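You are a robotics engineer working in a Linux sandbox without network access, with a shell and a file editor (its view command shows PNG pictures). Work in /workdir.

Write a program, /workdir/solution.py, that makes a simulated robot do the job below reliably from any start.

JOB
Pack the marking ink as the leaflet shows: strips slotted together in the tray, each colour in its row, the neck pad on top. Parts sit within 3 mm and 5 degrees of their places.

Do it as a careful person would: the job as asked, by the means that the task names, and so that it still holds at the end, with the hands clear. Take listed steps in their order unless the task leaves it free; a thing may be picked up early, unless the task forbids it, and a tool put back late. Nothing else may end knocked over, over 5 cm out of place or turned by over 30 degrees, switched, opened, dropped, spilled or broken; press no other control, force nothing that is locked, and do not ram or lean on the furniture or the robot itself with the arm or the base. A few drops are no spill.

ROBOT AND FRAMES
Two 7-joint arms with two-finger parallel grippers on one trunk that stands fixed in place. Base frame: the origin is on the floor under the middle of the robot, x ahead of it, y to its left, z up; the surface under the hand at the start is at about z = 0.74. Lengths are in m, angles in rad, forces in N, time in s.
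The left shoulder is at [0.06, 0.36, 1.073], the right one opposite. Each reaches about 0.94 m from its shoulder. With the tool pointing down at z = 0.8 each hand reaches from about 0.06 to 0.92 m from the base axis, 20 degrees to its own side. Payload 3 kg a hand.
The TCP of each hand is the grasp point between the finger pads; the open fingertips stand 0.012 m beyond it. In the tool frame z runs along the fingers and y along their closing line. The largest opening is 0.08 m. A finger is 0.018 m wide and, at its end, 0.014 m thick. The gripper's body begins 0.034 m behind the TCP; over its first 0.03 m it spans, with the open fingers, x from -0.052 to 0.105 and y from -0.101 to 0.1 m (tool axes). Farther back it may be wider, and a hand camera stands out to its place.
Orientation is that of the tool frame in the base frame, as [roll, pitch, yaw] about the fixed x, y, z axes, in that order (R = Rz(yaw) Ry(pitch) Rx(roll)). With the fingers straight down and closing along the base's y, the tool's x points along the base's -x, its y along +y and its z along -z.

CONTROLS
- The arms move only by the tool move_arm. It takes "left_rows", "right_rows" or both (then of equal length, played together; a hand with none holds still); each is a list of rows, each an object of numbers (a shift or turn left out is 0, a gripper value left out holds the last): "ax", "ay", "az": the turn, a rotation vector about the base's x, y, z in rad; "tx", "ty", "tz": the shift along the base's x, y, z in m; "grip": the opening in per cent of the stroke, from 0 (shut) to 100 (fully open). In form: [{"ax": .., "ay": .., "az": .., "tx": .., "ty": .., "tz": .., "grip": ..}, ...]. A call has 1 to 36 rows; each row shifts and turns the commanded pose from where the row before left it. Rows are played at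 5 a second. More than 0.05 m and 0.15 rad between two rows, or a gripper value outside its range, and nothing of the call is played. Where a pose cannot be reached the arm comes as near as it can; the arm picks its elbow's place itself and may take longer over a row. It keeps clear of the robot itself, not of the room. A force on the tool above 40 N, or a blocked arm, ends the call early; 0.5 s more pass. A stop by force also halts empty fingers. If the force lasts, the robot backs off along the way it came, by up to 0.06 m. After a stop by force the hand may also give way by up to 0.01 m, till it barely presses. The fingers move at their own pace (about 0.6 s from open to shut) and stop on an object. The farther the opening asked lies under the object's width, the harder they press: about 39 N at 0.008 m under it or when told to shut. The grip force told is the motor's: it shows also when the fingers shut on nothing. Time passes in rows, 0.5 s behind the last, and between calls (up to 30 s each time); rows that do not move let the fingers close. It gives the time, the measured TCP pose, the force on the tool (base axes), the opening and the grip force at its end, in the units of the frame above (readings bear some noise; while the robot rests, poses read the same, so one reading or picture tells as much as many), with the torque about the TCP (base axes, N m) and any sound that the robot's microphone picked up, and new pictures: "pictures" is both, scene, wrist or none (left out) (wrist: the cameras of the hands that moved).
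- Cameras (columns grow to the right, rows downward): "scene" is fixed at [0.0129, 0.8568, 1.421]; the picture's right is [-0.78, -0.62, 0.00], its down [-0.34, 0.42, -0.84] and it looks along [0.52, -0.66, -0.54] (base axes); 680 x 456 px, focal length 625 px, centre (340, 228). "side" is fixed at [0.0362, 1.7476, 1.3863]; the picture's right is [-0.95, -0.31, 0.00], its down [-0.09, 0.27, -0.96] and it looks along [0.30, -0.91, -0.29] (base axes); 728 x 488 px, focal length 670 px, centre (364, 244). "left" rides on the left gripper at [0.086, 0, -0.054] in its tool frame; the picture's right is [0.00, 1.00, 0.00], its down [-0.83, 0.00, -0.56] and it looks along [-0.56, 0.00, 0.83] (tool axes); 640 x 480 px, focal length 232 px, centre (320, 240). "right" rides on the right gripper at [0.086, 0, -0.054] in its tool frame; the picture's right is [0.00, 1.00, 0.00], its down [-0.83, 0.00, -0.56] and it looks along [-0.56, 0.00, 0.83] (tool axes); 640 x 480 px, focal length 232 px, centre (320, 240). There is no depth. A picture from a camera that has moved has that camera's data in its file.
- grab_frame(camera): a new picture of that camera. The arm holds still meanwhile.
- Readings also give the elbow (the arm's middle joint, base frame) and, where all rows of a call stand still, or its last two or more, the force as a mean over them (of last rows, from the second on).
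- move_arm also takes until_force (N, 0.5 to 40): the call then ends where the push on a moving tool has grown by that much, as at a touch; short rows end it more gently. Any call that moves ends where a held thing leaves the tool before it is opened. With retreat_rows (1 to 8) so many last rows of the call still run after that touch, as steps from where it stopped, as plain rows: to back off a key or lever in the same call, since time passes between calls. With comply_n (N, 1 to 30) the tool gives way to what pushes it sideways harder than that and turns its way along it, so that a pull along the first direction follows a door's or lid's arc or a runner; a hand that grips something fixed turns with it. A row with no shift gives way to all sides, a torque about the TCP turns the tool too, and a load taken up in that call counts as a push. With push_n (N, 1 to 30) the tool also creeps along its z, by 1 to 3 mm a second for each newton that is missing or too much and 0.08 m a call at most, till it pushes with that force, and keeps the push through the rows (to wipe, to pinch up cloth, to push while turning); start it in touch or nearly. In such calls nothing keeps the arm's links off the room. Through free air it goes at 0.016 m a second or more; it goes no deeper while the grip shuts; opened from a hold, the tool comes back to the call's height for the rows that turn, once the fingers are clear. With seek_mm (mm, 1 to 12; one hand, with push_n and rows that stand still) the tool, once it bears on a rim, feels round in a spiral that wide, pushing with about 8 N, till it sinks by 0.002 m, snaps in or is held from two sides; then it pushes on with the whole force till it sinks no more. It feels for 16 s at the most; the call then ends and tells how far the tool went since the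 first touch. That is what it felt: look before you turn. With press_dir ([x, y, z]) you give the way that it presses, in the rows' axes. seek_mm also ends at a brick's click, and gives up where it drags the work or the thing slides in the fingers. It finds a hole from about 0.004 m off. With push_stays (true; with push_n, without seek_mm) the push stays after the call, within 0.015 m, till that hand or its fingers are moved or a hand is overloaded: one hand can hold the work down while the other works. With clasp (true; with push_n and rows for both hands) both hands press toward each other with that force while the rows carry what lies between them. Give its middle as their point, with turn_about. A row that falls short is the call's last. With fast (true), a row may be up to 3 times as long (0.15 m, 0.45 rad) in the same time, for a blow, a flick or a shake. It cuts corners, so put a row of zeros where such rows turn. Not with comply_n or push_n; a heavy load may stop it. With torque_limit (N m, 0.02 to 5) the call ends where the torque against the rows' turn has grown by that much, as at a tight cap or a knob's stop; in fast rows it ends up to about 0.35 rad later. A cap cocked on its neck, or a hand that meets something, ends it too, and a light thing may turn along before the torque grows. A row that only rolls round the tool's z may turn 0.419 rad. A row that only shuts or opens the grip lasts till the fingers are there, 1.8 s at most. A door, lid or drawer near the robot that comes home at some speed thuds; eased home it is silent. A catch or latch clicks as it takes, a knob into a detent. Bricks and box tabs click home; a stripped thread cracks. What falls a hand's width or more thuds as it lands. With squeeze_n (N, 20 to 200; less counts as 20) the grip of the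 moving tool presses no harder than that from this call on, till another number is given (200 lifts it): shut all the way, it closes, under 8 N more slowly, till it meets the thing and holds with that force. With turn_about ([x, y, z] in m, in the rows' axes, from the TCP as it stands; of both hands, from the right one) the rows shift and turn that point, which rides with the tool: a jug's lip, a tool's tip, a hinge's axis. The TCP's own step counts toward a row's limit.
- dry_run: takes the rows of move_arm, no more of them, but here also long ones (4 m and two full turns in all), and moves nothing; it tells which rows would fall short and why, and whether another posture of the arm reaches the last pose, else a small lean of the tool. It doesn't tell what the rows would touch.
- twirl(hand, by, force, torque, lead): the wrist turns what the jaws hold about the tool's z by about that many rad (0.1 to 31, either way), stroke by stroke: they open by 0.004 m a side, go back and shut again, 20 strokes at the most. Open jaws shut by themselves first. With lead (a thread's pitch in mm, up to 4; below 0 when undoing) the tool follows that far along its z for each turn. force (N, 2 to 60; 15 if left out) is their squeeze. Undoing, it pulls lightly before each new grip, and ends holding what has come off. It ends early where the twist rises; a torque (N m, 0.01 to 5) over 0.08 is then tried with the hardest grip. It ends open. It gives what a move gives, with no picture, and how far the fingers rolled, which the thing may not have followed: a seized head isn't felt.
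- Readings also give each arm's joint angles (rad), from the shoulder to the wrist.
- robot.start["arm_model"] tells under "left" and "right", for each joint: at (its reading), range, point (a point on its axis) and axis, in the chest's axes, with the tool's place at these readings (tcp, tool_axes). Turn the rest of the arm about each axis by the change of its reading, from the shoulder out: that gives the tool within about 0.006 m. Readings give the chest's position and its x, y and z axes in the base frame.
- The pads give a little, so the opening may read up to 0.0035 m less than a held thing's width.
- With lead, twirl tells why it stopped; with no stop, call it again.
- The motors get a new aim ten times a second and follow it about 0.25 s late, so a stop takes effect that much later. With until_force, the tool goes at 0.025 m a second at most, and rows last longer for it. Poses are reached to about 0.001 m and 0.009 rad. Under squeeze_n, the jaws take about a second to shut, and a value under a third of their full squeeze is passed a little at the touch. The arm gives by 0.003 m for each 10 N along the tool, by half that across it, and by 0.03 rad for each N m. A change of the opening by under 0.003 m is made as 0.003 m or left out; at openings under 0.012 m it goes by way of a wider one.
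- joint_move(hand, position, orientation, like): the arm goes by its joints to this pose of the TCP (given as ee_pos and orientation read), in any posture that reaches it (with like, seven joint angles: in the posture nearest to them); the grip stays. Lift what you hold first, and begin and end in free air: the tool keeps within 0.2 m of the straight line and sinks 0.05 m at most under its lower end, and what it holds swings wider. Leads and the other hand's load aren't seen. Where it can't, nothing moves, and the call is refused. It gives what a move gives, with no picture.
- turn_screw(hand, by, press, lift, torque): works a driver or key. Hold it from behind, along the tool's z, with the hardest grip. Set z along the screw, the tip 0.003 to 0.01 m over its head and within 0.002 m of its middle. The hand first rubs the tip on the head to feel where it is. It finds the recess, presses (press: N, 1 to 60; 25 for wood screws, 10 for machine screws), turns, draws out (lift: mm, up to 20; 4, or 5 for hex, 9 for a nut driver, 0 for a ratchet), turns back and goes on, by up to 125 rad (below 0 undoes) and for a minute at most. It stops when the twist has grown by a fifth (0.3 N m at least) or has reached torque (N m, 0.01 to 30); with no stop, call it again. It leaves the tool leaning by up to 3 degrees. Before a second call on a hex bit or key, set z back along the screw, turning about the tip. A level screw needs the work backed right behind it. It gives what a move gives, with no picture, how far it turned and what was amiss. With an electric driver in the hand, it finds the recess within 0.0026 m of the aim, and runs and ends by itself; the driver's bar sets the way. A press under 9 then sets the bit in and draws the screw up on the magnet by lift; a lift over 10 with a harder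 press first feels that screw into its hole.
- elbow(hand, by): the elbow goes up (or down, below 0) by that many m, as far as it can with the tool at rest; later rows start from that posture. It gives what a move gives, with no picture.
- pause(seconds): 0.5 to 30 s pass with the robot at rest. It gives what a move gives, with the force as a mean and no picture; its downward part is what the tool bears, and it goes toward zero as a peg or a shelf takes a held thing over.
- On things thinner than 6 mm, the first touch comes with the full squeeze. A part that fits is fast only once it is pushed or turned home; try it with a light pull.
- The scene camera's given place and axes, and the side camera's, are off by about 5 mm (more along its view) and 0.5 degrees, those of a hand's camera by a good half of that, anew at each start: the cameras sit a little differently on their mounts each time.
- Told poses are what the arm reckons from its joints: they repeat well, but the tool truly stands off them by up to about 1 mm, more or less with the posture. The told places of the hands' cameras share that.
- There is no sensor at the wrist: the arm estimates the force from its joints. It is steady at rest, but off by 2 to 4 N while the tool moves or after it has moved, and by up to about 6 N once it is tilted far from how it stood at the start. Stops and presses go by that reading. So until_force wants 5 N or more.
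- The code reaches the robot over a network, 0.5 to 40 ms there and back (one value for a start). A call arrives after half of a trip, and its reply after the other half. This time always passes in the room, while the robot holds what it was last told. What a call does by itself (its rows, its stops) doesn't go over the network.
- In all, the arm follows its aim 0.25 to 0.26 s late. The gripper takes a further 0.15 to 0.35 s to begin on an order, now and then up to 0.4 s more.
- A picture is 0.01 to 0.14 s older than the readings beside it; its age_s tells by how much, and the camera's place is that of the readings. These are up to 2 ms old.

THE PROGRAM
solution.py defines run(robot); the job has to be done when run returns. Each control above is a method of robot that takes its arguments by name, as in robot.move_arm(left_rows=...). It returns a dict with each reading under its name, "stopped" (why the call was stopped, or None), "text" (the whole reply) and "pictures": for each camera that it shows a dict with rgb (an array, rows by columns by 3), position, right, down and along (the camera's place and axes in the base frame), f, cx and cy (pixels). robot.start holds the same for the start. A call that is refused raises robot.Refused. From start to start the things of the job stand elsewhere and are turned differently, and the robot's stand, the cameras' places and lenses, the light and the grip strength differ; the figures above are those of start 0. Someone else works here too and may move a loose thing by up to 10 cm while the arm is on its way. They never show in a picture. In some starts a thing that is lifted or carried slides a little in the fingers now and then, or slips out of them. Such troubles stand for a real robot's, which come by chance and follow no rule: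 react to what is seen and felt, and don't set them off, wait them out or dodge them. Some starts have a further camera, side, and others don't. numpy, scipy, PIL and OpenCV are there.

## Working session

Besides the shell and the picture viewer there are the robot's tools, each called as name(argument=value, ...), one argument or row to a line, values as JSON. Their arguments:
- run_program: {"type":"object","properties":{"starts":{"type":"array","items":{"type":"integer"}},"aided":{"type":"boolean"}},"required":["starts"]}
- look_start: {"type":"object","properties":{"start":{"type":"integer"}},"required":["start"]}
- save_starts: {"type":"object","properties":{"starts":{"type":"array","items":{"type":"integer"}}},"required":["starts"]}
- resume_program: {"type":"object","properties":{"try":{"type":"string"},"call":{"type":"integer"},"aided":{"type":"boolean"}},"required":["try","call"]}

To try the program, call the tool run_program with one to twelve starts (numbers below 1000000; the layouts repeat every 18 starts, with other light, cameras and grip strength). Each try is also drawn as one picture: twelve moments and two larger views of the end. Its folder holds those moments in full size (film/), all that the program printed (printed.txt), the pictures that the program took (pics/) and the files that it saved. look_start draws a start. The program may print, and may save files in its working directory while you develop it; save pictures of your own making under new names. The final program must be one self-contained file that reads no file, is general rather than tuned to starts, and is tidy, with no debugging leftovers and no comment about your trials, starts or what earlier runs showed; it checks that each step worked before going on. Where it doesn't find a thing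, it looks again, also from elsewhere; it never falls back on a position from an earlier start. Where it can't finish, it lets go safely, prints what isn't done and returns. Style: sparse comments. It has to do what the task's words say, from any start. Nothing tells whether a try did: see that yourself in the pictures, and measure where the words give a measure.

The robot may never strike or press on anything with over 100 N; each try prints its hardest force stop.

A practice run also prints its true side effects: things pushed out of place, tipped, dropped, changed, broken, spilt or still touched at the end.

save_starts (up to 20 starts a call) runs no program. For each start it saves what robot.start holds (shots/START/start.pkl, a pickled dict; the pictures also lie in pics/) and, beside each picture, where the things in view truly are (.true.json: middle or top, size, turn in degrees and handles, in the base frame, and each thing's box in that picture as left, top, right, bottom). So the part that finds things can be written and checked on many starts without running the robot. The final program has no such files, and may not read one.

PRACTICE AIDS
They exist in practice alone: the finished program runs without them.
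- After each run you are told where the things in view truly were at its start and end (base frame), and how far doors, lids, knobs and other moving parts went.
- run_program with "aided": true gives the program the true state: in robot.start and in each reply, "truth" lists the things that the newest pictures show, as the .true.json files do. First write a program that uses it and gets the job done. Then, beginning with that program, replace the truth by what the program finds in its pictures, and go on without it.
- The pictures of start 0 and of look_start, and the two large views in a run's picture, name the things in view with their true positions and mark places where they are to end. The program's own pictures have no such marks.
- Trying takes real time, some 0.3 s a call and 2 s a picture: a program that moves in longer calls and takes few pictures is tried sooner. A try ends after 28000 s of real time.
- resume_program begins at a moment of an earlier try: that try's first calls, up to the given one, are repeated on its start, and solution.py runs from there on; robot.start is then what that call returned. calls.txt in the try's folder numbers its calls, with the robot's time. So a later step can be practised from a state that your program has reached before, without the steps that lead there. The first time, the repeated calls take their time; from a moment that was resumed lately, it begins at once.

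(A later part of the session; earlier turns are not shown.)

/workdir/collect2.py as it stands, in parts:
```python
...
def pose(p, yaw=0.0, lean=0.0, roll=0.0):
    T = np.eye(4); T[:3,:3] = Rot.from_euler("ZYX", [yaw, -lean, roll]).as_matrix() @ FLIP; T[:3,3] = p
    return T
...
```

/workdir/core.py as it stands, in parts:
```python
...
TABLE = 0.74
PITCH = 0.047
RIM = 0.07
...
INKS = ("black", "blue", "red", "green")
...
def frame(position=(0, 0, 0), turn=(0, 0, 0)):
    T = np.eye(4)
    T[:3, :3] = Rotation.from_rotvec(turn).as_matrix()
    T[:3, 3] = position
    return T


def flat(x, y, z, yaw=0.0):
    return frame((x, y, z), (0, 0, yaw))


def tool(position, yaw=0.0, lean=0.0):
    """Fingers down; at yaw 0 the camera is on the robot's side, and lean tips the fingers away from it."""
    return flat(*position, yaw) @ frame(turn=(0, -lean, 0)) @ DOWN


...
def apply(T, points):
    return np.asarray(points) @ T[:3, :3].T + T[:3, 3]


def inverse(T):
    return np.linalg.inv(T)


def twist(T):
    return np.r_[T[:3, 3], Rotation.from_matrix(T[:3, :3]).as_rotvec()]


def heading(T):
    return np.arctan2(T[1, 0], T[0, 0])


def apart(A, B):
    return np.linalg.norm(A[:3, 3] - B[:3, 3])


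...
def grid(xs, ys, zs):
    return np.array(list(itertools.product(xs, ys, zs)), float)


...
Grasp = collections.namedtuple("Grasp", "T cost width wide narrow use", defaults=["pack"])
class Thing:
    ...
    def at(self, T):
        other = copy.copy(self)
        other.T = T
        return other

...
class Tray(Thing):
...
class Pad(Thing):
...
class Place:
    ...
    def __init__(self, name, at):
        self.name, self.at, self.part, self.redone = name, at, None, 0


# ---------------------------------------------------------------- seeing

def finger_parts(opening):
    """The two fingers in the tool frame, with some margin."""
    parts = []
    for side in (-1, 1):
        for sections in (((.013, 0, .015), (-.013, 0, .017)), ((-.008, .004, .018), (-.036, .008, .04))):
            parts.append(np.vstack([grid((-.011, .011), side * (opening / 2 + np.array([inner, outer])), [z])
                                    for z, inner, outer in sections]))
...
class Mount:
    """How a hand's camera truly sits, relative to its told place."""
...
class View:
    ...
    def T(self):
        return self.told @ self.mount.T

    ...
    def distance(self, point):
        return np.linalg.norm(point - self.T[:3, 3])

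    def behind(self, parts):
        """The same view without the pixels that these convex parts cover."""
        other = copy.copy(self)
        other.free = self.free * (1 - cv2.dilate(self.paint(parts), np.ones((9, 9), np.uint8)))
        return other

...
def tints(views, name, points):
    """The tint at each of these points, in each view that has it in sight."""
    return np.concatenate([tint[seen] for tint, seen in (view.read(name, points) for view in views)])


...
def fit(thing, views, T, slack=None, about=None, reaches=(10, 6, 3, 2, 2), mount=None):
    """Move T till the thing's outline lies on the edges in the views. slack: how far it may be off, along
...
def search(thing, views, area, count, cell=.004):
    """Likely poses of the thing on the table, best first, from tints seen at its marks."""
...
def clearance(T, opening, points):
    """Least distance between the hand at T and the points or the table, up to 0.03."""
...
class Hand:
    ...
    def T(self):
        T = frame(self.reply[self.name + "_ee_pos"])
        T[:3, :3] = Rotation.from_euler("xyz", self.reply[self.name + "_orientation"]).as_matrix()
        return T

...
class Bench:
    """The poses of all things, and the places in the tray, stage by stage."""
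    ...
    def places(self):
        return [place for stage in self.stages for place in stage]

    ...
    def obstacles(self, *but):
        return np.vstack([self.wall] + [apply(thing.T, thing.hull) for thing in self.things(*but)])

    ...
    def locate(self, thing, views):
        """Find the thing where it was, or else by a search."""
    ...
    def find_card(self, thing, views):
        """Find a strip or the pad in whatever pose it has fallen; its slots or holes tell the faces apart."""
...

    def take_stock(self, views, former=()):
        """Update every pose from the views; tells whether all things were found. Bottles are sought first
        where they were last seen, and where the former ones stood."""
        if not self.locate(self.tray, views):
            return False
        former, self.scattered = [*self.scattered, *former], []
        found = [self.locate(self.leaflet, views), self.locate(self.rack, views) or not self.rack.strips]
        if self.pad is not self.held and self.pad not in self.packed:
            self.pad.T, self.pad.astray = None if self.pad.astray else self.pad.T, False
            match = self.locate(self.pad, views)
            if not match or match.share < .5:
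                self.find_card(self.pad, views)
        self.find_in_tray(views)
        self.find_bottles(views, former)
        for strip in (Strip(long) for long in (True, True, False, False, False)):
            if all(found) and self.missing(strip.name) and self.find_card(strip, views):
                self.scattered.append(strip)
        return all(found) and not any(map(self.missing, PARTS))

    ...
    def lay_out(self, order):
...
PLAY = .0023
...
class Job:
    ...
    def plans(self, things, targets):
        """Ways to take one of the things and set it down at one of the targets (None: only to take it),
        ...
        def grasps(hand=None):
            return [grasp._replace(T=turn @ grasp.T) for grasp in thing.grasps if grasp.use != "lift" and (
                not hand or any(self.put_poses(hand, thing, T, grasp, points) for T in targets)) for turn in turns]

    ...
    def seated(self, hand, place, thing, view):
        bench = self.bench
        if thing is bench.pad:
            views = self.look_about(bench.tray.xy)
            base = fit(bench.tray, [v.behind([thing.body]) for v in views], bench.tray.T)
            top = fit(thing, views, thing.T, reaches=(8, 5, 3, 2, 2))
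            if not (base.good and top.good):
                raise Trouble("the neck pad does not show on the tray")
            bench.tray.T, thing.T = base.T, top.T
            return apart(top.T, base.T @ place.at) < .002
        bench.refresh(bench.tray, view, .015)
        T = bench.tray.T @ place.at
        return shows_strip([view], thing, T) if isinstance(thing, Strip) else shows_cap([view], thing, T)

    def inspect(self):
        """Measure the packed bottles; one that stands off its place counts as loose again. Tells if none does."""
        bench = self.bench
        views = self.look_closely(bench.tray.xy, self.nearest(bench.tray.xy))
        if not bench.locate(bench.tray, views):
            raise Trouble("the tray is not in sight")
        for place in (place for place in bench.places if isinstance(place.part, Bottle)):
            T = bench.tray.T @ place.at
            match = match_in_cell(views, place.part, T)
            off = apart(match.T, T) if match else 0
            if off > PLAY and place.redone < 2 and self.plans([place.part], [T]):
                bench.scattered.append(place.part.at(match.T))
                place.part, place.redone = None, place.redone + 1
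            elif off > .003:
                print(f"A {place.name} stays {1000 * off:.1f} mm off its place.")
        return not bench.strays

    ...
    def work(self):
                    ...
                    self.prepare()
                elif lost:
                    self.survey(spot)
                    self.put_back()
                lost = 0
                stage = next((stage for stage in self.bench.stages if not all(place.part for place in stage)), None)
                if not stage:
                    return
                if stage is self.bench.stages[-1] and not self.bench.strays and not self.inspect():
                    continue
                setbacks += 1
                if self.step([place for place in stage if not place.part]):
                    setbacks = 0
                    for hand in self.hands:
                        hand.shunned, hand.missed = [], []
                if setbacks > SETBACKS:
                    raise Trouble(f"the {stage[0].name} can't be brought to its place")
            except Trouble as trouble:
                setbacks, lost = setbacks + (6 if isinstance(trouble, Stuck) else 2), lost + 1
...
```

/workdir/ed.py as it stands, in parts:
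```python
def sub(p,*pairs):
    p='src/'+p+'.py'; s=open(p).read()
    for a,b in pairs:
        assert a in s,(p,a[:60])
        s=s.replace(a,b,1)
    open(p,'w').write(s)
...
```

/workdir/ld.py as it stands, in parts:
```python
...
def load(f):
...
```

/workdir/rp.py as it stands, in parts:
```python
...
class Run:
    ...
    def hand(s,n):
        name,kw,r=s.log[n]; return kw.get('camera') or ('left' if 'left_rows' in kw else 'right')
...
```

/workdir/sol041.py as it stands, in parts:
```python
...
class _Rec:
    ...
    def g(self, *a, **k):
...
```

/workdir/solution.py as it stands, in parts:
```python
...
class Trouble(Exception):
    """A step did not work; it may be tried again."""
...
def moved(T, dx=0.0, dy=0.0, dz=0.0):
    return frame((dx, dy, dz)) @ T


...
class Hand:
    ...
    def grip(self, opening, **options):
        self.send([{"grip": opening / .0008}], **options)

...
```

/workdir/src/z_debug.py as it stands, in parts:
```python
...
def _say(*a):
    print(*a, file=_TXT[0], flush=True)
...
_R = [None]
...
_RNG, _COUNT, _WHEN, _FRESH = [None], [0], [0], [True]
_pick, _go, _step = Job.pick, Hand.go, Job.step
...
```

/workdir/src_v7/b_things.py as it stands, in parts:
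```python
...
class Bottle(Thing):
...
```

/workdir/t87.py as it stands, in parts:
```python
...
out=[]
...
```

View /workdir/v/a.png

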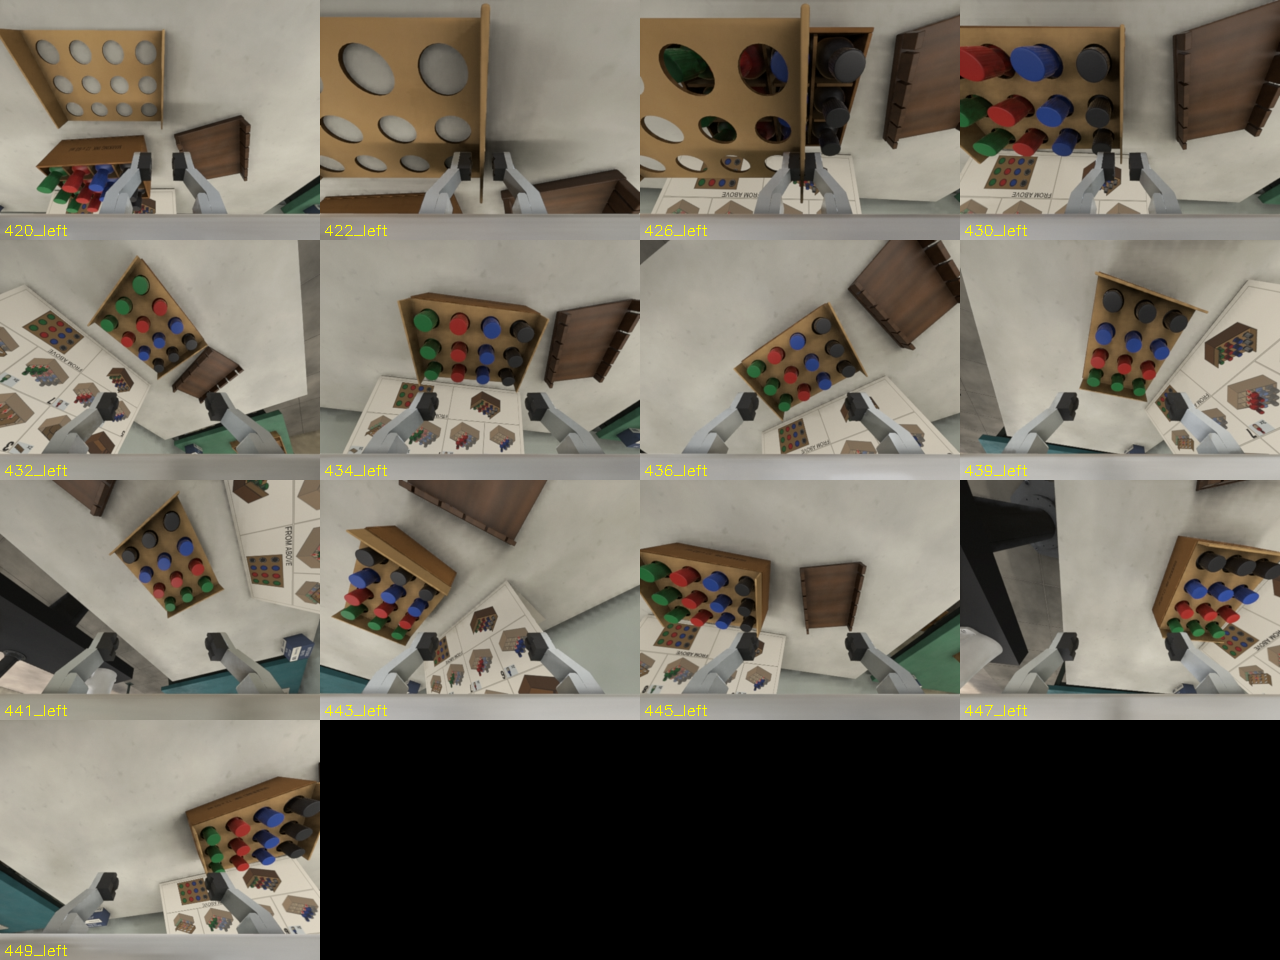

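```bash
cd /workdir && cat > fr.py <<'E'
"""views from a run of the final build"""
import glob,json,cv2,numpy as np
from core import *
from rp import img
CAM=frame((.086,0,-.054)); CAM[:3,:3]=np.array([(0,1,0),(-.829,0,-.559),(-.559,0,.829)]).T
class FRun:
    def __init__(s,d):
        s.d=d; s.M={'left':Mount(),'right':Mount()}
        s.files={}
        for f in sorted(glob.glob(f'runs/{d}/pics/*.png')):
            n,h=f.split('/')[-1][:-4].split('_')
            if h in s.M and int(n)>0: s.files[int(n)]=(h,f)
    def view(s,n,opening=.08):
        h,f=s.files[n]; p=json.load(open(f[:-4]+'.json')); p['rgb']=cv2.imread(f)[...,::-1].copy()
        u,_,vt=np.linalg.svd(np.c_[p['right'],p['down'],p['along']]); C=frame(p['position']); C[:3,:3]=u@vt
        return View(p,s.M[h],C@inverse(CAM),opening)
    def pics(s,a,b): return [n for n in s.files if a<=n<=b]
    def calibrate(s):
        ns=list(s.files); tray=Tray(); far=[s.view(n) for n in ns[:4]]
        tray.T=search(tray,far,Bench().area,1)[0]; i=4
        for _ in range(2):
            h=s.files[ns[i]][0]; vs=[]
            while s.files[ns[i]][0]==h and len(vs)<5 and (v:=s.view(ns[i])).tool[2,3]>.92: vs.append(v); i+=1
            m=fit(tray,vs,tray.T,reaches=(16,12,8,5,3,2,2,2),mount=s.M[h])
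            tray.T=fit(tray,vs+[v for v in far if v.mount is s.M[h]],m.T,reaches=(4,3,2,2),mount=s.M[h]).T
        return tray
def d(m): return f's{m.share:.2f} c{m.clash:.2f} h{m.hits} g{int(m.good)} {m.T[:3,3].round(4)} {np.degrees(heading(m.T)):.1f}'
E
cat > t98.py <<'E'
from fr import *
R=FRun('042_start311'); t=R.calibrate(); print(t.T[:3,3],np.degrees(heading(t.T)))
views=[R.view(n) for n in R.pics(432,449)]
tray=Tray(); tray.T=flat(.680,.039,TABLE,np.radians(96)); pad=Pad(); pad.T=tray.T@flat(0,0,RIM)
base=fit(tray,[v.behind([pad.body]) for v in views],tray.T); top=fit(pad,views,pad.T,reaches=(8,5,3,2,2))
print(d(base),d(top),apart(top.T,base.T@flat(0,0,RIM)),sep='\n')
E
python t98.py; grep -n "^class Match" -A95 src/c_see.py; sed -n 66,96p src/b_things.py
```

```text
[0.67581794 0.04055486 0.74      ] 96.23894032354063
s0.95 c0.00 h501 g1 [0.6802 0.0389 0.74  ] 95.7
s0.51 c0.00 h400 g1 [0.6825 0.0376 0.81  ] 96.2
0.0026833901951406336
186:class Match:
187-    """A fitted pose; hits: outline points that agree; share: their part of those in sight; clash: the
188-    part that lies over bare table instead."""
189-
190-    def __init__(self, T, hits, total, bare):
191-        self.T, self.hits = T, hits
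192-        self.share, self.clash = hits / max(total, 1), bare / max(hits + bare, 1)
193-
194-    @property
195-    def good(self):
196-        return self.hits >= 20 and self.share > .35 and self.clash < .27 and self.share - self.clash > .2
197-
198-    @property
199-    def fair(self):
200-        """Enough for a thing that is expected there."""
201-        return self.good or self.hits >= 20 and self.share > .22 and self.clash < .15
202-
203-    @property
204-    def merit(self):
205-        return (self.share - self.clash) * self.hits ** .3
206-
207-
208-def fit(thing, views, T, slack=None, about=None, reaches=(10, 6, 3, 2, 2), mount=None):
209-    """Move T till the thing's outline lies on the edges in the views. slack: how far it may be off, along
210-    and round the axes of about. With mount, that camera's seat and the swell of its edges are fitted too."""
211-    start = F = frame(T[:3, 3]) if about is None else about
212-    link = inverse(F) @ T
213-    prior = np.r_[slack or thing.slack, (.004,) * 3 + (.006,) * 3 + (.3,) if mount else (0,) * 7]
214-    free = prior > 0
215-    for reach in reaches:
216-        rows, errors, limits, total, bare = [np.zeros((0, 13))], [[]], [[]], 0, 0
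217-        for view in views:
218-            own, uv, normal = view.outline(thing, F @ link)
219-            offset, empty = view.edges(thing, uv, normal, reach)
220-            ok, seen = np.isfinite(offset), inverse(view.T) @ F
221-            limit = .7 + .0003 * view.f / apply(seen @ link, own)[:, 2]
222-            total += len(own)
223-            bare += np.sum(empty & ~(abs(offset) < limit + .3))
224-            p, normal = apply(link, own[ok]), normal[ok]
225-            q = apply(seen, p)
226-            g = view.f / q[:, 2:] * np.c_[normal, -(normal * q[:, :2]).sum(1) / q[:, 2]]
227-            h = g @ seen[:3, :3]
228-            camera = np.c_[-g, -np.cross(q, g), np.ones(len(q))] * (view.mount is mount)
229-            rows.append(np.c_[h, np.cross(p, h), camera])
230-            errors.append(offset[ok] - view.mount.swell)
231-            limits.append(limit[ok])
232-        J, e = np.vstack(rows)[:, free], np.concatenate(errors)
233-        sofar = np.r_[twist(inverse(start) @ F), (*twist(mount.T), mount.swell) if mount else (0,) * 7][free]
234-        stiff, x = 1 / prior[free] ** 2, np.zeros(free.sum())
235-        for scale in (reach, reach / 2, reach / 4, reach / 5):
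236-            w = 1 / (1 + ((e - J @ x) / scale) ** 2) ** 2
237-            H = J.T @ (J * w[:, None]) + np.diag(stiff)
238-            x = np.linalg.solve(H, J.T @ (w * e) - stiff * sofar)
239-        step = np.zeros(13)
240-        step[free] = x
241-        F = F @ frame(step[:3], step[3:6])
242-        if mount:
243-            mount.T = mount.T @ frame(step[6:9], step[9:12])
244-            mount.swell += step[12]
245-    return Match(F @ link, int(np.sum(abs(e - J @ x) < np.concatenate(limits))), total, bare)
246-
247-
248-def search(thing, views, area, count, cell=.004):
249-    """Likely poses of the thing on the table, best first, from tints seen at its marks."""
250-    edge = int(.16 / cell)
251-    corner = np.array(area)[:, 0] - edge * cell
252-    shape = (np.diff(area)[:, 0] / cell).astype(int) + 1
253-    maps = {}
254-
255-    def layer(name, height):
256-        if (name, height) not in maps:
257-            total, weight = 0, .3
258-            for view in views:
259-                plane = inverse(view.T)[:3] @ np.c_[(0, cell, 0, 0), (cell, 0, 0, 0), (*corner, TABLE + height, 1)]
260-                lens = np.array([[view.f, 0, view.centre[0]], [0, view.f, view.centre[1]], [0, 0, 1]])
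261-                both = np.dstack([view.tint(name) * view.free, view.free])
262-                both = cv2.warpPerspective(both, lens @ plane, tuple(int(n) for n in shape[::-1] + 2 * edge),
263-                                           flags=cv2.INTER_LINEAR | cv2.WARP_INVERSE_MAP)
264-                rows, columns = np.indices(both.shape[:2])
265-                ahead = plane[2] @ (0, 0, 1) + plane[2, 0] * columns + plane[2, 1] * rows > .03
266-                total, weight = total + both[..., 0] * ahead, weight + both[..., 1] * ahead
267-            maps[name, height] = cv2.GaussianBlur((total / weight).astype(np.float32), (0, 0), .6)
268-        return maps[name, height]
269-
270-    best, turned = np.full(shape, -9, np.float32), np.zeros(shape)
271-    for yaw in thing.yaws:
272-        score = np.zeros(shape, np.float32)
273-        for name, points, weight in thing.marks:
274-            for x, y, height in apply(flat(0, 0, 0, yaw), points):
275-                i, j = edge + round(x / cell), edge + round(y / cell)
276-                score += layer(name, round(height * 200) / 200)[i:i + shape[0], j:j + shape[1]] * (weight / len(points))
277-        turned[score > best] = yaw
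278-        best = np.maximum(best, score)
279-    poses = []
280-    while len(poses) < count and best.max() > .3:
281-        i, j = np.unravel_index(best.argmax(), shape)
        return np.all(abs(apply(inverse(self.T), point)[:2]) < (.0965, .073))


class Pad(Thing):
    name, tint, entry, room = "neck pad", "card", .03, .13
    holes = grid(PITCH * (np.arange(4) - 1.5), PITCH * (np.arange(3) - 1), [.004])
    parts = [grid((-.0965, .0965), (-.073, .073), (0, .004))] + [
        grid((s * .0935, s * .0965), (-.073, .073), (0, .0297)) for s in (-1, 1)]
    marks = [("card", grid(PITCH * (np.arange(5) - 2) * .96, (-.067, -.0235, .0235, .067), [.004]), 1),
             ("card", grid(PITCH * (np.arange(3) - 1), PITCH * (np.arange(3) - 1), [.004]), .5),
             ("card", holes, -1.2), ("card", grid(np.linspace(-.08, .08, 5), (-.082, .082), [.004]), -.3)]
    face = grid((-.0935, .0935), (-.073, .073), [.004])[[0, 1, 3, 2]]
    hull = np.vstack([border(.0965, .073, .004, .01), grid((-.095, .095), np.linspace(-.072, .072, 19), [.03])])
    # By a flap, where the inner finger will come down between two caps.
    grasps = [Grasp(tool((.095, y, .023), yaw, lean), 2 * abs(lean), .003, .018, .0125)
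              for lean in (0, -.15, .15, -.3) for y in (-PITCH / 2, PITCH / 2) for yaw in (-np.pi / 2, np.pi / 2)]

    def judged(self, points, eye):
        """On the tray only the near edges of the holes stand out."""
        if self.astray or self.T is None or self.T[2, 3] < TABLE + RIM / 2:
            return super().judged(points, eye)
        return np.all(abs(points[:, :2]) < (.09, .07), 1) & (points[:, 2] > 0)

    def rims(self, eye):
        out = np.tile(lathe([(.0154, 0)], 16), (len(self.holes), 1))
        points = np.repeat(self.holes, 16, 0) + out
        points[((eye - points) * out).sum(1) < 0, 2] = 0
        return points, np.cross((0, 0, 1), out)


class Strip(Thing):
```

```bash
cd /workdir && cat > t99.py <<'E'
from fr import *
R=FRun('042_start311'); R.calibrate()
tray=Tray(); tray.T=flat(.680,.039,TABLE,np.radians(96))
vs=[R.view(n) for n in R.pics(409,418)]
b=fit(tray,vs,tray.T); print('before',d(b))
v=R.view(426,.003); print('tool',v.tool[:3,3].round(4)); 
pad=Pad(); v0=R.view(420,.018); pad.T=search(pad,[v0],Bench().area,1)[0]; m=fit(pad,[v0],pad.T); print('pad 420',d(m)); pad.T=m.T
v1=R.view(422,.018); m=fit(pad,[v1],pad.T); print('pad 422',d(m)); pad.T=m.T
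G=inverse(pad.T)@v1.tool; print('grasp',G[:3,3].round(4))
T=v.tool@inverse(G); m=fit(pad,[v],T,(.003,.002,.002,.01,.02,.01),v.tool); print('held',d(m),(inverse(m.T)@v.tool)[:3,3].round(4),np.degrees(twist(inverse(T)@m.T)[3:]).round(1))
G2=inverse(m.T)@v.tool
held=pad.at(m.T)
u=v.behind([apply(m.T,p) for p in Pad.parts]); m2=fit(tray,[u],b.T); print('tray 426',d(m2))
v2=R.view(430,.0125); print('tool430',v2.tool[:3,3].round(4),'pad aimed',(v2.tool@inverse(G2))[:3,3].round(4))
pad.T=tray.T@flat(0,0,RIM)
for n in R.pics(430,449):
    w=R.view(n,.0125 if n==430 else .08); print(n,d(fit(pad,[w],pad.T,reaches=(8,5,3,2,2))),'|',d(fit(tray,[w.behind([pad.body])],tray.T)))
E
python t99.py
```

```text
before s0.72 c0.01 h999 g1 [0.68   0.0388 0.74  ] 95.8
tool [0.6997 0.0756 0.8806]
pad 420 s0.87 c0.01 h574 g1 [0.4861 0.0708 0.74  ] 90.7
pad 422 s0.96 c0.00 h429 g1 [0.4862 0.0703 0.74  ] 90.7
grasp [ 0.0951 -0.0234  0.024 ]
held s0.67 c0.00 h244 g1 [ 0.6859 -0.021   0.8563] 95.7 [ 0.0947 -0.0233  0.0244] [0.2 0.1 0.2]
tray 426 s0.73 c0.01 h119 g1 [0.6799 0.0388 0.74  ] 95.8
tool430 [0.694  0.1349 0.8799] pad aimed [0.6809 0.0383 0.8557]
430 s0.57 c0.00 h47 g1 [0.6819 0.0377 0.81  ] 96.0 | s0.00 c0.00 h0 g0 [0.68  0.039 0.74 ] 96.0
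432 s0.60 c0.00 h52 g1 [0.6829 0.0384 0.81  ] 96.0 | s0.00 c0.00 h0 g0 [0.68  0.039 0.74 ] 96.0
434 s0.59 c0.00 h53 g1 [0.6826 0.0382 0.81  ] 96.1 | s1.00 c0.00 h89 g1 [0.6801 0.0393 0.74  ] 95.8
436 s0.67 c0.00 h58 g1 [0.6825 0.0374 0.81  ] 96.1 | s0.00 c0.00 h0 g0 [0.68  0.039 0.74 ] 96.0
439 s0.68 c0.00 h57 g1 [0.6823 0.0371 0.81  ] 96.3 | s0.00 c0.00 h0 g0 [0.68  0.039 0.74 ] 96.0
441 s0.73 c0.00 h61 g1 [0.6815 0.0366 0.81  ] 96.2 | s0.00 c0.00 h0 g0 [0.68  0.039 0.74 ] 96.0
443 s0.32 c0.00 h28 g0 [0.6814 0.0371 0.81  ] 95.8 | s1.00 c0.00 h91 g1 [0.6802 0.0388 0.74  ] 95.7
445 s0.58 c0.00 h53 g1 [0.6823 0.0377 0.81  ] 95.9 | s1.00 c0.00 h147 g1 [0.6799 0.0391 0.74  ] 95.7
447 s0.59 c0.00 h53 g1 [0.6826 0.0379 0.81  ] 96.4 | s0.99 c0.00 h85 g1 [0.6805 0.0391 0.74  ] 95.9
449 s0.47 c0.00 h42 g1 [0.6831 0.0383 0.81  ] 96.3 | s1.00 c0.00 h112 g1 [0.681  0.0384 0.74  ] 95.8
```

```bash
cd /workdir && cat > t100.py <<'E'
from fr import *
import sys
def last(R,upto=None):
    ns=[n for n in R.files if not upto or n<=upto]; out=[]
    for n in ns[::-1]:
        v=R.view(n)
        if v.tool[2,3]<.9: break
        out.append(v)
    return out[::-1]
for dd in sorted(glob.glob(sys.argv[1])):
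    dd=dd.split('/')[-1]; R=FRun(dd); tray=R.calibrate(); views=last(R,449 if dd=='042_start311' else None)
    pad=Pad(); pad.T=tray.T@flat(0,0,RIM)
    for _ in range(2):
        base=fit(tray,[v.behind([pad.body]) for v in views],tray.T); tray.T=base.T; pad.T=tray.T@flat(0,0,RIM)
    top=fit(pad,views,pad.T,reaches=(8,5,3,2,2)); rel=inverse(base.T)@top.T
    print(dd,len(views),f'tray s{base.share:.2f} pad s{top.share:.2f}','off',(1000*(top.T-base.T)[:2,3]).round(1),'rel',(1000*rel[:2,3]).round(1),round(np.degrees(heading(rel)),1),round(1000*apart(top.T,base.T@flat(0,0,RIM)),1))
E
python t100.py 'runs/042_*'; grep -h "seated.*pad\|pad.*seated" runs/02[347]_*/dbg.txt | cut -c1-150 | head -5
```

```text
042_start306 10 tray s0.97 pad s0.69 off [-0.  -0.4] rel [-0.1 -0.4] 0.3 0.4
042_start307 10 tray s0.96 pad s0.71 off [-0.4  0.1] rel [0.2 0.4] -0.2 0.4
042_start308 9 tray s0.99 pad s0.70 off [0.8 1. ] rel [ 0.9 -0.8] -0.1 1.2
042_start309 8 tray s1.00 pad s0.77 off [0.7 0.1] rel [ 0.1 -0.7] 0.0 0.7
042_start310 10 tray s1.00 pad s0.70 off [-0.5 -0.7] rel [-0.6  0.5] 0.3 0.8
042_start311 9 tray s0.95 pad s0.50 off [ 2.4 -1.3] rel [-1.5 -2.2] 0.5 2.7
042_start312 11 tray s0.99 pad s0.67 off [ 0.8 -0.3] rel [-0.3 -0.8] 0.0 0.8
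042_start313 10 tray s0.96 pad s0.64 off [1.3 0.8] rel [ 1.5 -0.3] 0.1 1.5
042_start314 10 tray s0.92 pad s0.66 off [-0.9  0.1] rel [0.2 0.8] 0.1 0.9
355 697s seated neck pad True [-1.0 0.7 70.0 0.0 0.0 -0.7] s0.69 c0.00 h535
243 462s seated neck pad True [0.2 0.1 70.0 0.0 0.0 2.4] s0.72 c0.00 h503
271 510s seated neck pad True [0.2 0.7 70.0 0.0 0.0 -3.2] s0.59 c0.00 h522
247 462s seated neck pad True [-0.8 0.7 70.0 0.0 0.0 1.2] s0.70 c0.00 h557
251 461s seated neck pad True [-0.4 0.5 70.0 0.0 0.0 -1.4] s0.59 c0.00 h580
```

```bash
cd /workdir && cat > t101.py <<'E'
from fr import *
import sys
ring=(Pad.holes[:,None]+grid((-.014,.014),(-.014,.014),[0])).reshape(-1,3)
def probe(views,tray):
    pad=Pad(); pad.T=tray.T@flat(0,0,RIM); m=fit(pad,views,pad.T,reaches=(8,5,3,2,2))
    steep=[v for v in views if v.T[2,3]-pad.T[2,3]>.6*v.distance(pad.T[:3,3])]
    return f's{m.share:.2f} h{m.hits} t{tints(views,"card",apply(pad.T,ring)).mean():.2f} st{tints(steep,"card",apply(pad.T,ring)).mean():.2f} off{1000*apart(m.T,pad.T):.1f}'
R=FRun('042_start311'); R.calibrate(); tray=Tray(); tray.T=flat(.680,.039,TABLE,np.radians(95.8))
for a,b in ((409,418),(432,449),(450,454),(450,480),(498,502),(508,517)): print(a,b,probe([R.view(n) for n in R.pics(a,b)],tray))
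for dd in sorted(glob.glob('runs/042_*')):
    dd=dd.split('/')[-1]
    if '311' in dd: continue
    R=FRun(dd); tray=R.calibrate(); ns=list(R.files); z=[R.view(n).tool[2,3] for n in ns[-24:]]; ns=ns[-24:]
    k=max(i for i in range(24) if z[i]<.8)
    after=[R.view(n) for n in ns[k+3:]]; before=[R.view(n) for n in ns[max(k-6,0):k-1]]
    tray.T=fit(tray,before,tray.T).T
    print(dd,'before',probe(before,tray),'| after',probe(after,tray))
B=Bench(); B.tray.T=flat(.6,0,TABLE,0); B.leaflet.T=flat(.8,0,TABLE,0); B.lay_out(INKS)
for p in B.places[5:-1]: p.part=Bottle(p.name.split()[0])
B.pad.T=B.tray.T@flat(0,0,RIM); pts=B.obstacles(B.pad)
print([(round(1000*clearance(B.pad.T@g.T,g.wide,pts),1),round(1000*clearance(B.pad.T@g.T,g.narrow,pts),1)) for g in Pad.grasps[::4]])
E
python t101.py; grep -n "^def tints" -A6 src/*.py; sed -n 165,185p src/b_things.py
```

```text
409 418 s0.17 h69 t0.32 st0.32 off7.5
432 449 s0.50 h398 t0.69 st0.69 off2.9
450 454 s0.17 h18 t0.75 st0.70 off1.3
450 480 s0.46 h428 t0.65 st0.69 off2.6
498 502 s0.47 h147 t0.65 st0.65 off4.3
508 517 s0.40 h163 t0.69 st0.67 off3.9
042_start306 before s0.18 h74 t0.30 st0.30 off7.8 | after s0.69 h592 t0.70 st0.70 off0.5
042_start307 before s0.21 h86 t0.30 st0.30 off9.3 | after s0.70 h607 t0.69 st0.69 off0.1
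042_start308 before s0.19 h79 t0.33 st0.33 off8.1 | after s0.69 h536 t0.70 st0.70 off1.1
042_start309 before s0.20 h84 t0.34 st0.34 off9.7 | after s0.77 h544 t0.72 st0.72 off1.0
042_start310 before s0.25 h99 t0.29 st0.29 off9.0 | after s0.70 h598 t0.70 st0.70 off0.3
042_start312 before s0.23 h97 t0.33 st0.33 off9.1 | after s0.67 h658 t0.69 st0.69 off1.1
042_start313 before s0.18 h76 t0.26 st0.26 off8.7 | after s0.64 h555 t0.69 st0.69 off1.5
042_start314 before s0.20 h83 t0.32 st0.32 off9.0 | after s0.67 h578 t0.69 st0.69 off0.5
[(np.float64(2.9), np.float64(4.1)), (np.float64(1.8), np.float64(2.6)), (np.float64(1.8), np.float64(2.6)), (np.float64(1.0), np.float64(1.0))]
src/c_see.py:165:def tints(views, name, points):
src/c_see.py-166-    """The tint at each of these points, in each view that has it in sight."""
src/c_see.py-167-    return np.concatenate([tint[seen] for tint, seen in (view.read(name, points) for view in views)])
src/c_see.py-168-
src/c_see.py-169-
src/c_see.py-170-def square(along):
src/c_see.py-171-    """Unit normals of these directions in a picture."""

class Bottle(Thing):
    entry, leeway, room, yaws = STRIP_HEIGHT, .04, .035, [0.0]
    turns = np.radians(np.arange(0, 360, 7.5))
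    parts = [lathe([(.019, 0), (.02, .002), (.02, .052), (.0185, .058), (.015, .0625), (.0095, .0655)]),
             lathe([(.0095, .065), (.0095, .078)]), lathe([(.012, .077), (.012, BOTTLE_HEIGHT)])]
    hull = lathe([(.02, 0), (.02, .018), (.02, .036), (.02, .055), (.012, .08), (.012, BOTTLE_HEIGHT)], 12)
    # By the cap, or last by the body. The steep leans are for far bottles and for those that lie.
    grasps = [Grasp(backed(tool((0, 0, .088), 0, lean), .005 * (abs(lean) > 1.3)), 2 * abs(lean), .024, .038, .032)
              for lean in (0, .12, -.15, -.3, -.42, -.6, .6, -.8, .8, 1, -1.2, -1.35, -1.57)]
    grasps += [Grasp(backed(tool((0, 0, z), 0, lean), .005), 2 * abs(lean), .04, .054, .048, "stand")
               for z, lean in ((.035, -1.57), (.035, 1.57), (.012, -2), (.012, -2.3))]

    def __init__(self, ink, T=None):
        self.T, self.tint, self.name = T, ink, ink + " bottle"
        self.marks = [(ink, lathe([(.007, .095)], 6), 1), (ink, lathe([(.013, .055)], 6), 1),
                      (ink, lathe([(.024, .095)], 10), -.8), (ink, lathe([(.032, .055)], 10), -.7)]

    @property
    def upright(self):
        return self.T is None or self.T[2, 2] > .99
```

```bash
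cd /workdir && cp -r src src_v8 && cat > e7.py <<'E'
from ed import *
sub('b_things',
('''    # By a flap, where the inner finger will come down between two caps.
    grasps = [Grasp(tool((.095, y, .023), yaw, lean), 2 * abs(lean), .003, .018, .0125)
              for lean in (0, -.15, .15, -.3) for y in (-PITCH / 2, PITCH / 2) for yaw in (-np.pi / 2, np.pi / 2)]

''','''    # By a flap, where the inner finger comes down between two caps; a little aside for a pad that lies off centre.
    grasps = [Grasp(tool((.095, y + aside, .023), yaw, lean), 2 * abs(lean) + bool(aside), .003, wide, .0125)
              for aside, wide in ((0, .018), (-.0015, .0125), (.0015, .0125)) for lean in (0, -.15, .15, -.3)
              for y in (-PITCH / 2, PITCH / 2) for yaw in (-np.pi / 2, np.pi / 2)]

    @property
    def on_tray(self):
        return not self.astray and self.T is not None and self.T[2, 3] > TABLE + RIM / 2

'''),
('''        if self.astray or self.T is None or self.T[2, 3] < TABLE + RIM / 2:
''','''        if not self.on_tray:
'''))
sub('e_job',
('''            self.pad.T, self.pad.astray = None if self.pad.astray else self.pad.T, False
            match = self.locate(self.pad, views)
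            if not match or match.share < .5:
                self.find_card(self.pad, views)
''','''            self.find_pad(views)
'''),
('''    def take_stock(self''','''    def find_pad(self, views):
        """Look for the pad round the necks of the bottles, then on the table, then in any pose."""
        pad, former = self.pad, None if self.pad.astray or self.pad.on_tray else self.pad.T
        pad.T, pad.astray = self.tray.T @ flat(0, 0, RIM), False
        collars = (pad.holes[:, None] + grid((-.014, .014), (-.014, .014), [0])).reshape(-1, 3)
        match = fit(pad, views, pad.T, reaches=(8, 5, 3, 2, 2))
        if self.packed and match.good and tints(views, "card", apply(match.T, collars)).mean() > .55:
            pad.T = match.T
            return
        pad.T = former
        match = self.locate(pad, views)
        if not match or match.share < .5:
            self.find_card(pad, views)

    def take_stock(self'''))
sub('f_job',
('''            bench.tray.T, thing.T = base.T, top.T
            return apart(top.T, base.T @ place.at) < .002
''','''            bench.tray.T, thing.T = base.T, top.T
            return place.accepts(apart(top.T, base.T @ place.at), .002)
'''),
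('''            if off > PLAY and place.redone < 2 and self.plans([place.part], [T]):
                bench.scattered.append(place.part.at(match.T))
                place.part, place.redone = None, place.redone + 1
            elif off > .003:
                print(f"A {place.name} stays {1000 * off:.1f} mm off its place.")
''','''            if off > PLAY and not place.accepts(off, PLAY if self.plans([place.part], [T]) else np.inf):
                bench.scattered.append(place.part.at(match.T))
                place.part = None
'''),
('''                if stage is self.bench.stages[-1] and not self.bench.strays and not self.inspect():
                    continue
''','''                closing = stage is self.bench.stages[-1] and not (self.bench.strays or self.bench.pad.on_tray)
                if closing and not self.inspect():
                    continue
'''))
sub('b_things',
('''        self.name, self.at, self.part, self.redone = name, at, None, 0
''','''        self.name, self.at, self.part, self.redone = name, at, None, 0

    def accepts(self, off, play):
        """Whether a part that is this far off stays. It is set anew twice at the most."""
        if off > play and self.redone < 2:
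            self.redone += 1
            return False
        if off > .003:
            print(f"A {self.name} stays {1000 * off:.1f} mm off its place.")
        return True
'''))
E
python e7.py && python build.py && cat src/z_debug.py | sed -n 1,175p | grep -n "_UPTO\|_DROPS\|seated\|def _\|_MAX" | head -40
```

```text
6:def _say(*a):
8:def _p(T):
11:    def __init__(s, robot):
21:    def __getattr__(s, name):
35:def _wrap(cls, name, show):
48:def _m(m): return 'none' if not m else 's%.2f c%.2f h%d' % (m.share, m.clash, m.hits)
49:def _v(x): return '[' + ' '.join('%.1f' % (1000 * a) for a in x) + ']'
50:def _held(job, hand):
60:def _b(b): return '%s%.3f,%.3f' % (b.name[:3], *b.middle[:2]) + ('' if not b.astray else '!z%.3f,t%.0f,h%.0f' % (b.middle[2], np.degrees(np.arccos(min(b.T[2, 2], 1))), np.degrees(np.arctan2(b.T[1, 2], b.T[0, 2]))))
63:def _refresh2(s, thing, view, within):
72:_wrap(Job, 'seated', lambda s, r, hand, place, thing, view: '%s %s' % (place.name, r) + (' %s %s' % (_v(twist(inverse(s.bench.tray.T) @ thing.like(thing.T, s.bench.tray.T))), _m(_LAST[0])) if thing is s.bench.pad else ''))
91:# forced drops for stress tests: _DROPS = {kind: chance}
92:_DROPS, _MAX, _UPTO, _SKIP = {}, 3, 99, ()
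95:def _pick2(job, plan):
98:    if (_FRESH[0] or plan.thing.name == 'neck pad') and _COUNT[0] < _MAX and _RNG[0].random() < _DROPS.get(plan.thing.name.split()[1], 0) and not job.bench.strays:
107:def _go2(hand, *goals, **k):
119:def _step2(job, places):
120:    if len(job.bench.packed) >= _UPTO:
130:def _choose2(job, things, targets=None, **k):
144:def _seize2(hand, thing, grasp, pose):
152:def _init2(job, robot): _init(job, robot); _JOB[0] = job
159:def _refresh4(s, thing, view, within):
```

```bash
cd /workdir && sed -n 88,128p src/z_debug.py && sed -n 146,175p src/z_debug.py
```

```text
        _say(_tb.format_exc()); raise
    _say('END', _R[0].n, _R[0].clock)

# forced drops for stress tests: _DROPS = {kind: chance}
_DROPS, _MAX, _UPTO, _SKIP = {}, 3, 99, ()
_RNG, _COUNT, _WHEN, _FRESH = [None], [0], [0], [True]
_pick, _go, _step = Job.pick, Hand.go, Job.step
def _pick2(job, plan):
    if _RNG[0] is None: _RNG[0] = np.random.default_rng(int(np.asarray(_R[0].start['pictures']['left']['rgb']).sum()))
    _WHEN[0] = 0
    if (_FRESH[0] or plan.thing.name == 'neck pad') and _COUNT[0] < _MAX and _RNG[0].random() < _DROPS.get(plan.thing.name.split()[1], 0) and not job.bench.strays:
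        _WHEN[0] = 1 if _RNG[0].random() < .55 else 2
    _FRESH[0] = False
    if _FORCE[0] and _WHEN[0] and 'bottle' in plan.thing.name:
        _WHEN[0] = 0; _pick(job, plan); hand = plan.hand; _COUNT[0] += 1
        spot = next(T for T in job.bench.free_spots(.11) + job.bench.free_spots(.07) if hand.strain(tool(T[:3, 3] + (0, 0, .15))) < 1)
        job.move(hand, tool(spot[:3, 3] + (0, 0, .15), hand.coordinates(hand.aim)[5], .5)); hand.grip(.05)
        _say('   sound FORCED DROP', _R[0].n); raise Trouble('forced drop')
    return _pick(job, plan)
def _go2(hand, *goals, **k):
    if hand.load and _WHEN[0]:
        _WHEN[0] -= 1
        if not _WHEN[0]:
            _COUNT[0] += 1
            poses = [hand.aim]
            for goal in goals: poses += hand.between(poses[-1], goal) + [goal]
            rows = hand.rows(poses)[:33]; j = int(min(len(rows) - 1, 10) * _RNG[0].random()); rows[j]['grip'] = hand.grasp.width / .0008 + 20
            _say('   sound FORCED DROP', _R[0].n, hand.load.name, j, len(rows))
            hand.send(rows[:j + 3]); hand.aim = hand.T
            raise Trouble('forced drop')
    return _go(hand, *goals, **k)
def _step2(job, places):
    if len(job.bench.packed) >= _UPTO:
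        job.bench.stages = [s for s in job.bench.stages if all(p.part for p in s)]; return True
    r = _step(job, places)
    _FRESH[0] = _FRESH[0] or r
    return r
Job.pick, Hand.go, Job.step = _pick2, _go2, _step2

# force a push or a wipe on a lying bottle, once for each bottle
_FORCE = [None]
        d = .004 if thing.name == 'neck pad' else _RNG[0].uniform(.007, .013); _SLIDE.append(1)
        _say('   sound FORCED SLIDE', _R[0].n, thing.name, '%.1f' % (d * 1000))
        _go(hand, moved(hand.aim, dz=d)); pose = moved(pose, dz=d)
    return _seize(hand, thing, grasp, pose)
Hand.seize = _seize2
_JOB = [None]; _init = Job.__init__
def _init2(job, robot): _init(job, robot); _JOB[0] = job
Job.__init__ = _init2
_wrap(Job, 'put', lambda *a, **k: None)

# forced errors of the tray's pose before a put
_BIAS = [0]
_refresh3 = Bench.refresh
def _refresh4(s, thing, view, within):
    _refresh3(s, thing, view, within)
    if _BIAS[0] and thing is s.tray and s.held and len(_BIAS) < 5 and _RNG[0].random() < _BIAS[0]:
        a = _RNG[0].uniform(0, 6.28); _BIAS.append(1); thing.T = thing.T @ flat(.0038 * np.cos(a), .0038 * np.sin(a), 0)
        _say('   sound FORCED BIAS', _R[0].n, s.held.name, '%.0f' % np.degrees(a))
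Bench.refresh = _refresh4

_in_cell = match_in_cell
def match_in_cell(views, bottle, T):
    m = _in_cell(views, bottle, T); s = _JOB[0].bench
    if bottle in s.packed:
        tr = _R[0].truth or []; tray = [t for t in tr if 'tray' in t['name']]
        bs = [t for t in tr if 'ink bottle' in t['name'] and np.hypot(*(t['centre'][:2] - T[:2, 3])) < .01]
        true = _v(((np.array(bs[0]['centre']) - tray[0]['centre']) @ T[:3, :3] - (inverse(s.tray.T) @ T)[:3, 3])[:2]) if bs and tray else '[]'
        _say('   measure', bottle.name[:3], _m(m), _v((inverse(T) @ m.T)[:2, 3]) if m else '[]', true, len(views))
    return m
_wrap(Job, 'inspect', lambda s, r: '' if r else 'sound RESEAT ' + ' '.join(map(_b, s.bench.strays)))
```

```bash
cd /workdir && cat >> src/z_debug.py <<'E'

# forced faults while the pad is let down: a sideways error, or a slip just over the tray
_PAD = [0]
_feel = Hand.feel
def _feel2(hand, goal, *a, **k):
    if _PAD[0] and hand.load and hand.load.name == 'neck pad' and goal[2, 3] > TABLE + .06:
        _PAD[0] -= 1; a_, slip = _RNG[0].uniform(0, 6.28), _RNG[0].random() < .4
        _say('   sound FORCED PAD', _R[0].n, 'slip' if slip else 'aside', '%.0f' % np.degrees(a_))
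        if slip:
            _feel(hand, moved(goal, dz=_RNG[0].uniform(.012, .04))); hand.grip(.0125); raise Trouble('forced drop')
        early = _feel(hand, goal, *a, **k)
        _go(hand, moved(hand.aim, .0027 * np.cos(a_), .0027 * np.sin(a_), .0005))
        return early
    return _feel(hand, goal, *a, **k)
Hand.feel = _feel2
E
python build.py debug "_PAD[0]=2" && cp solution.py sol043.py
```

```text
(no output)
```

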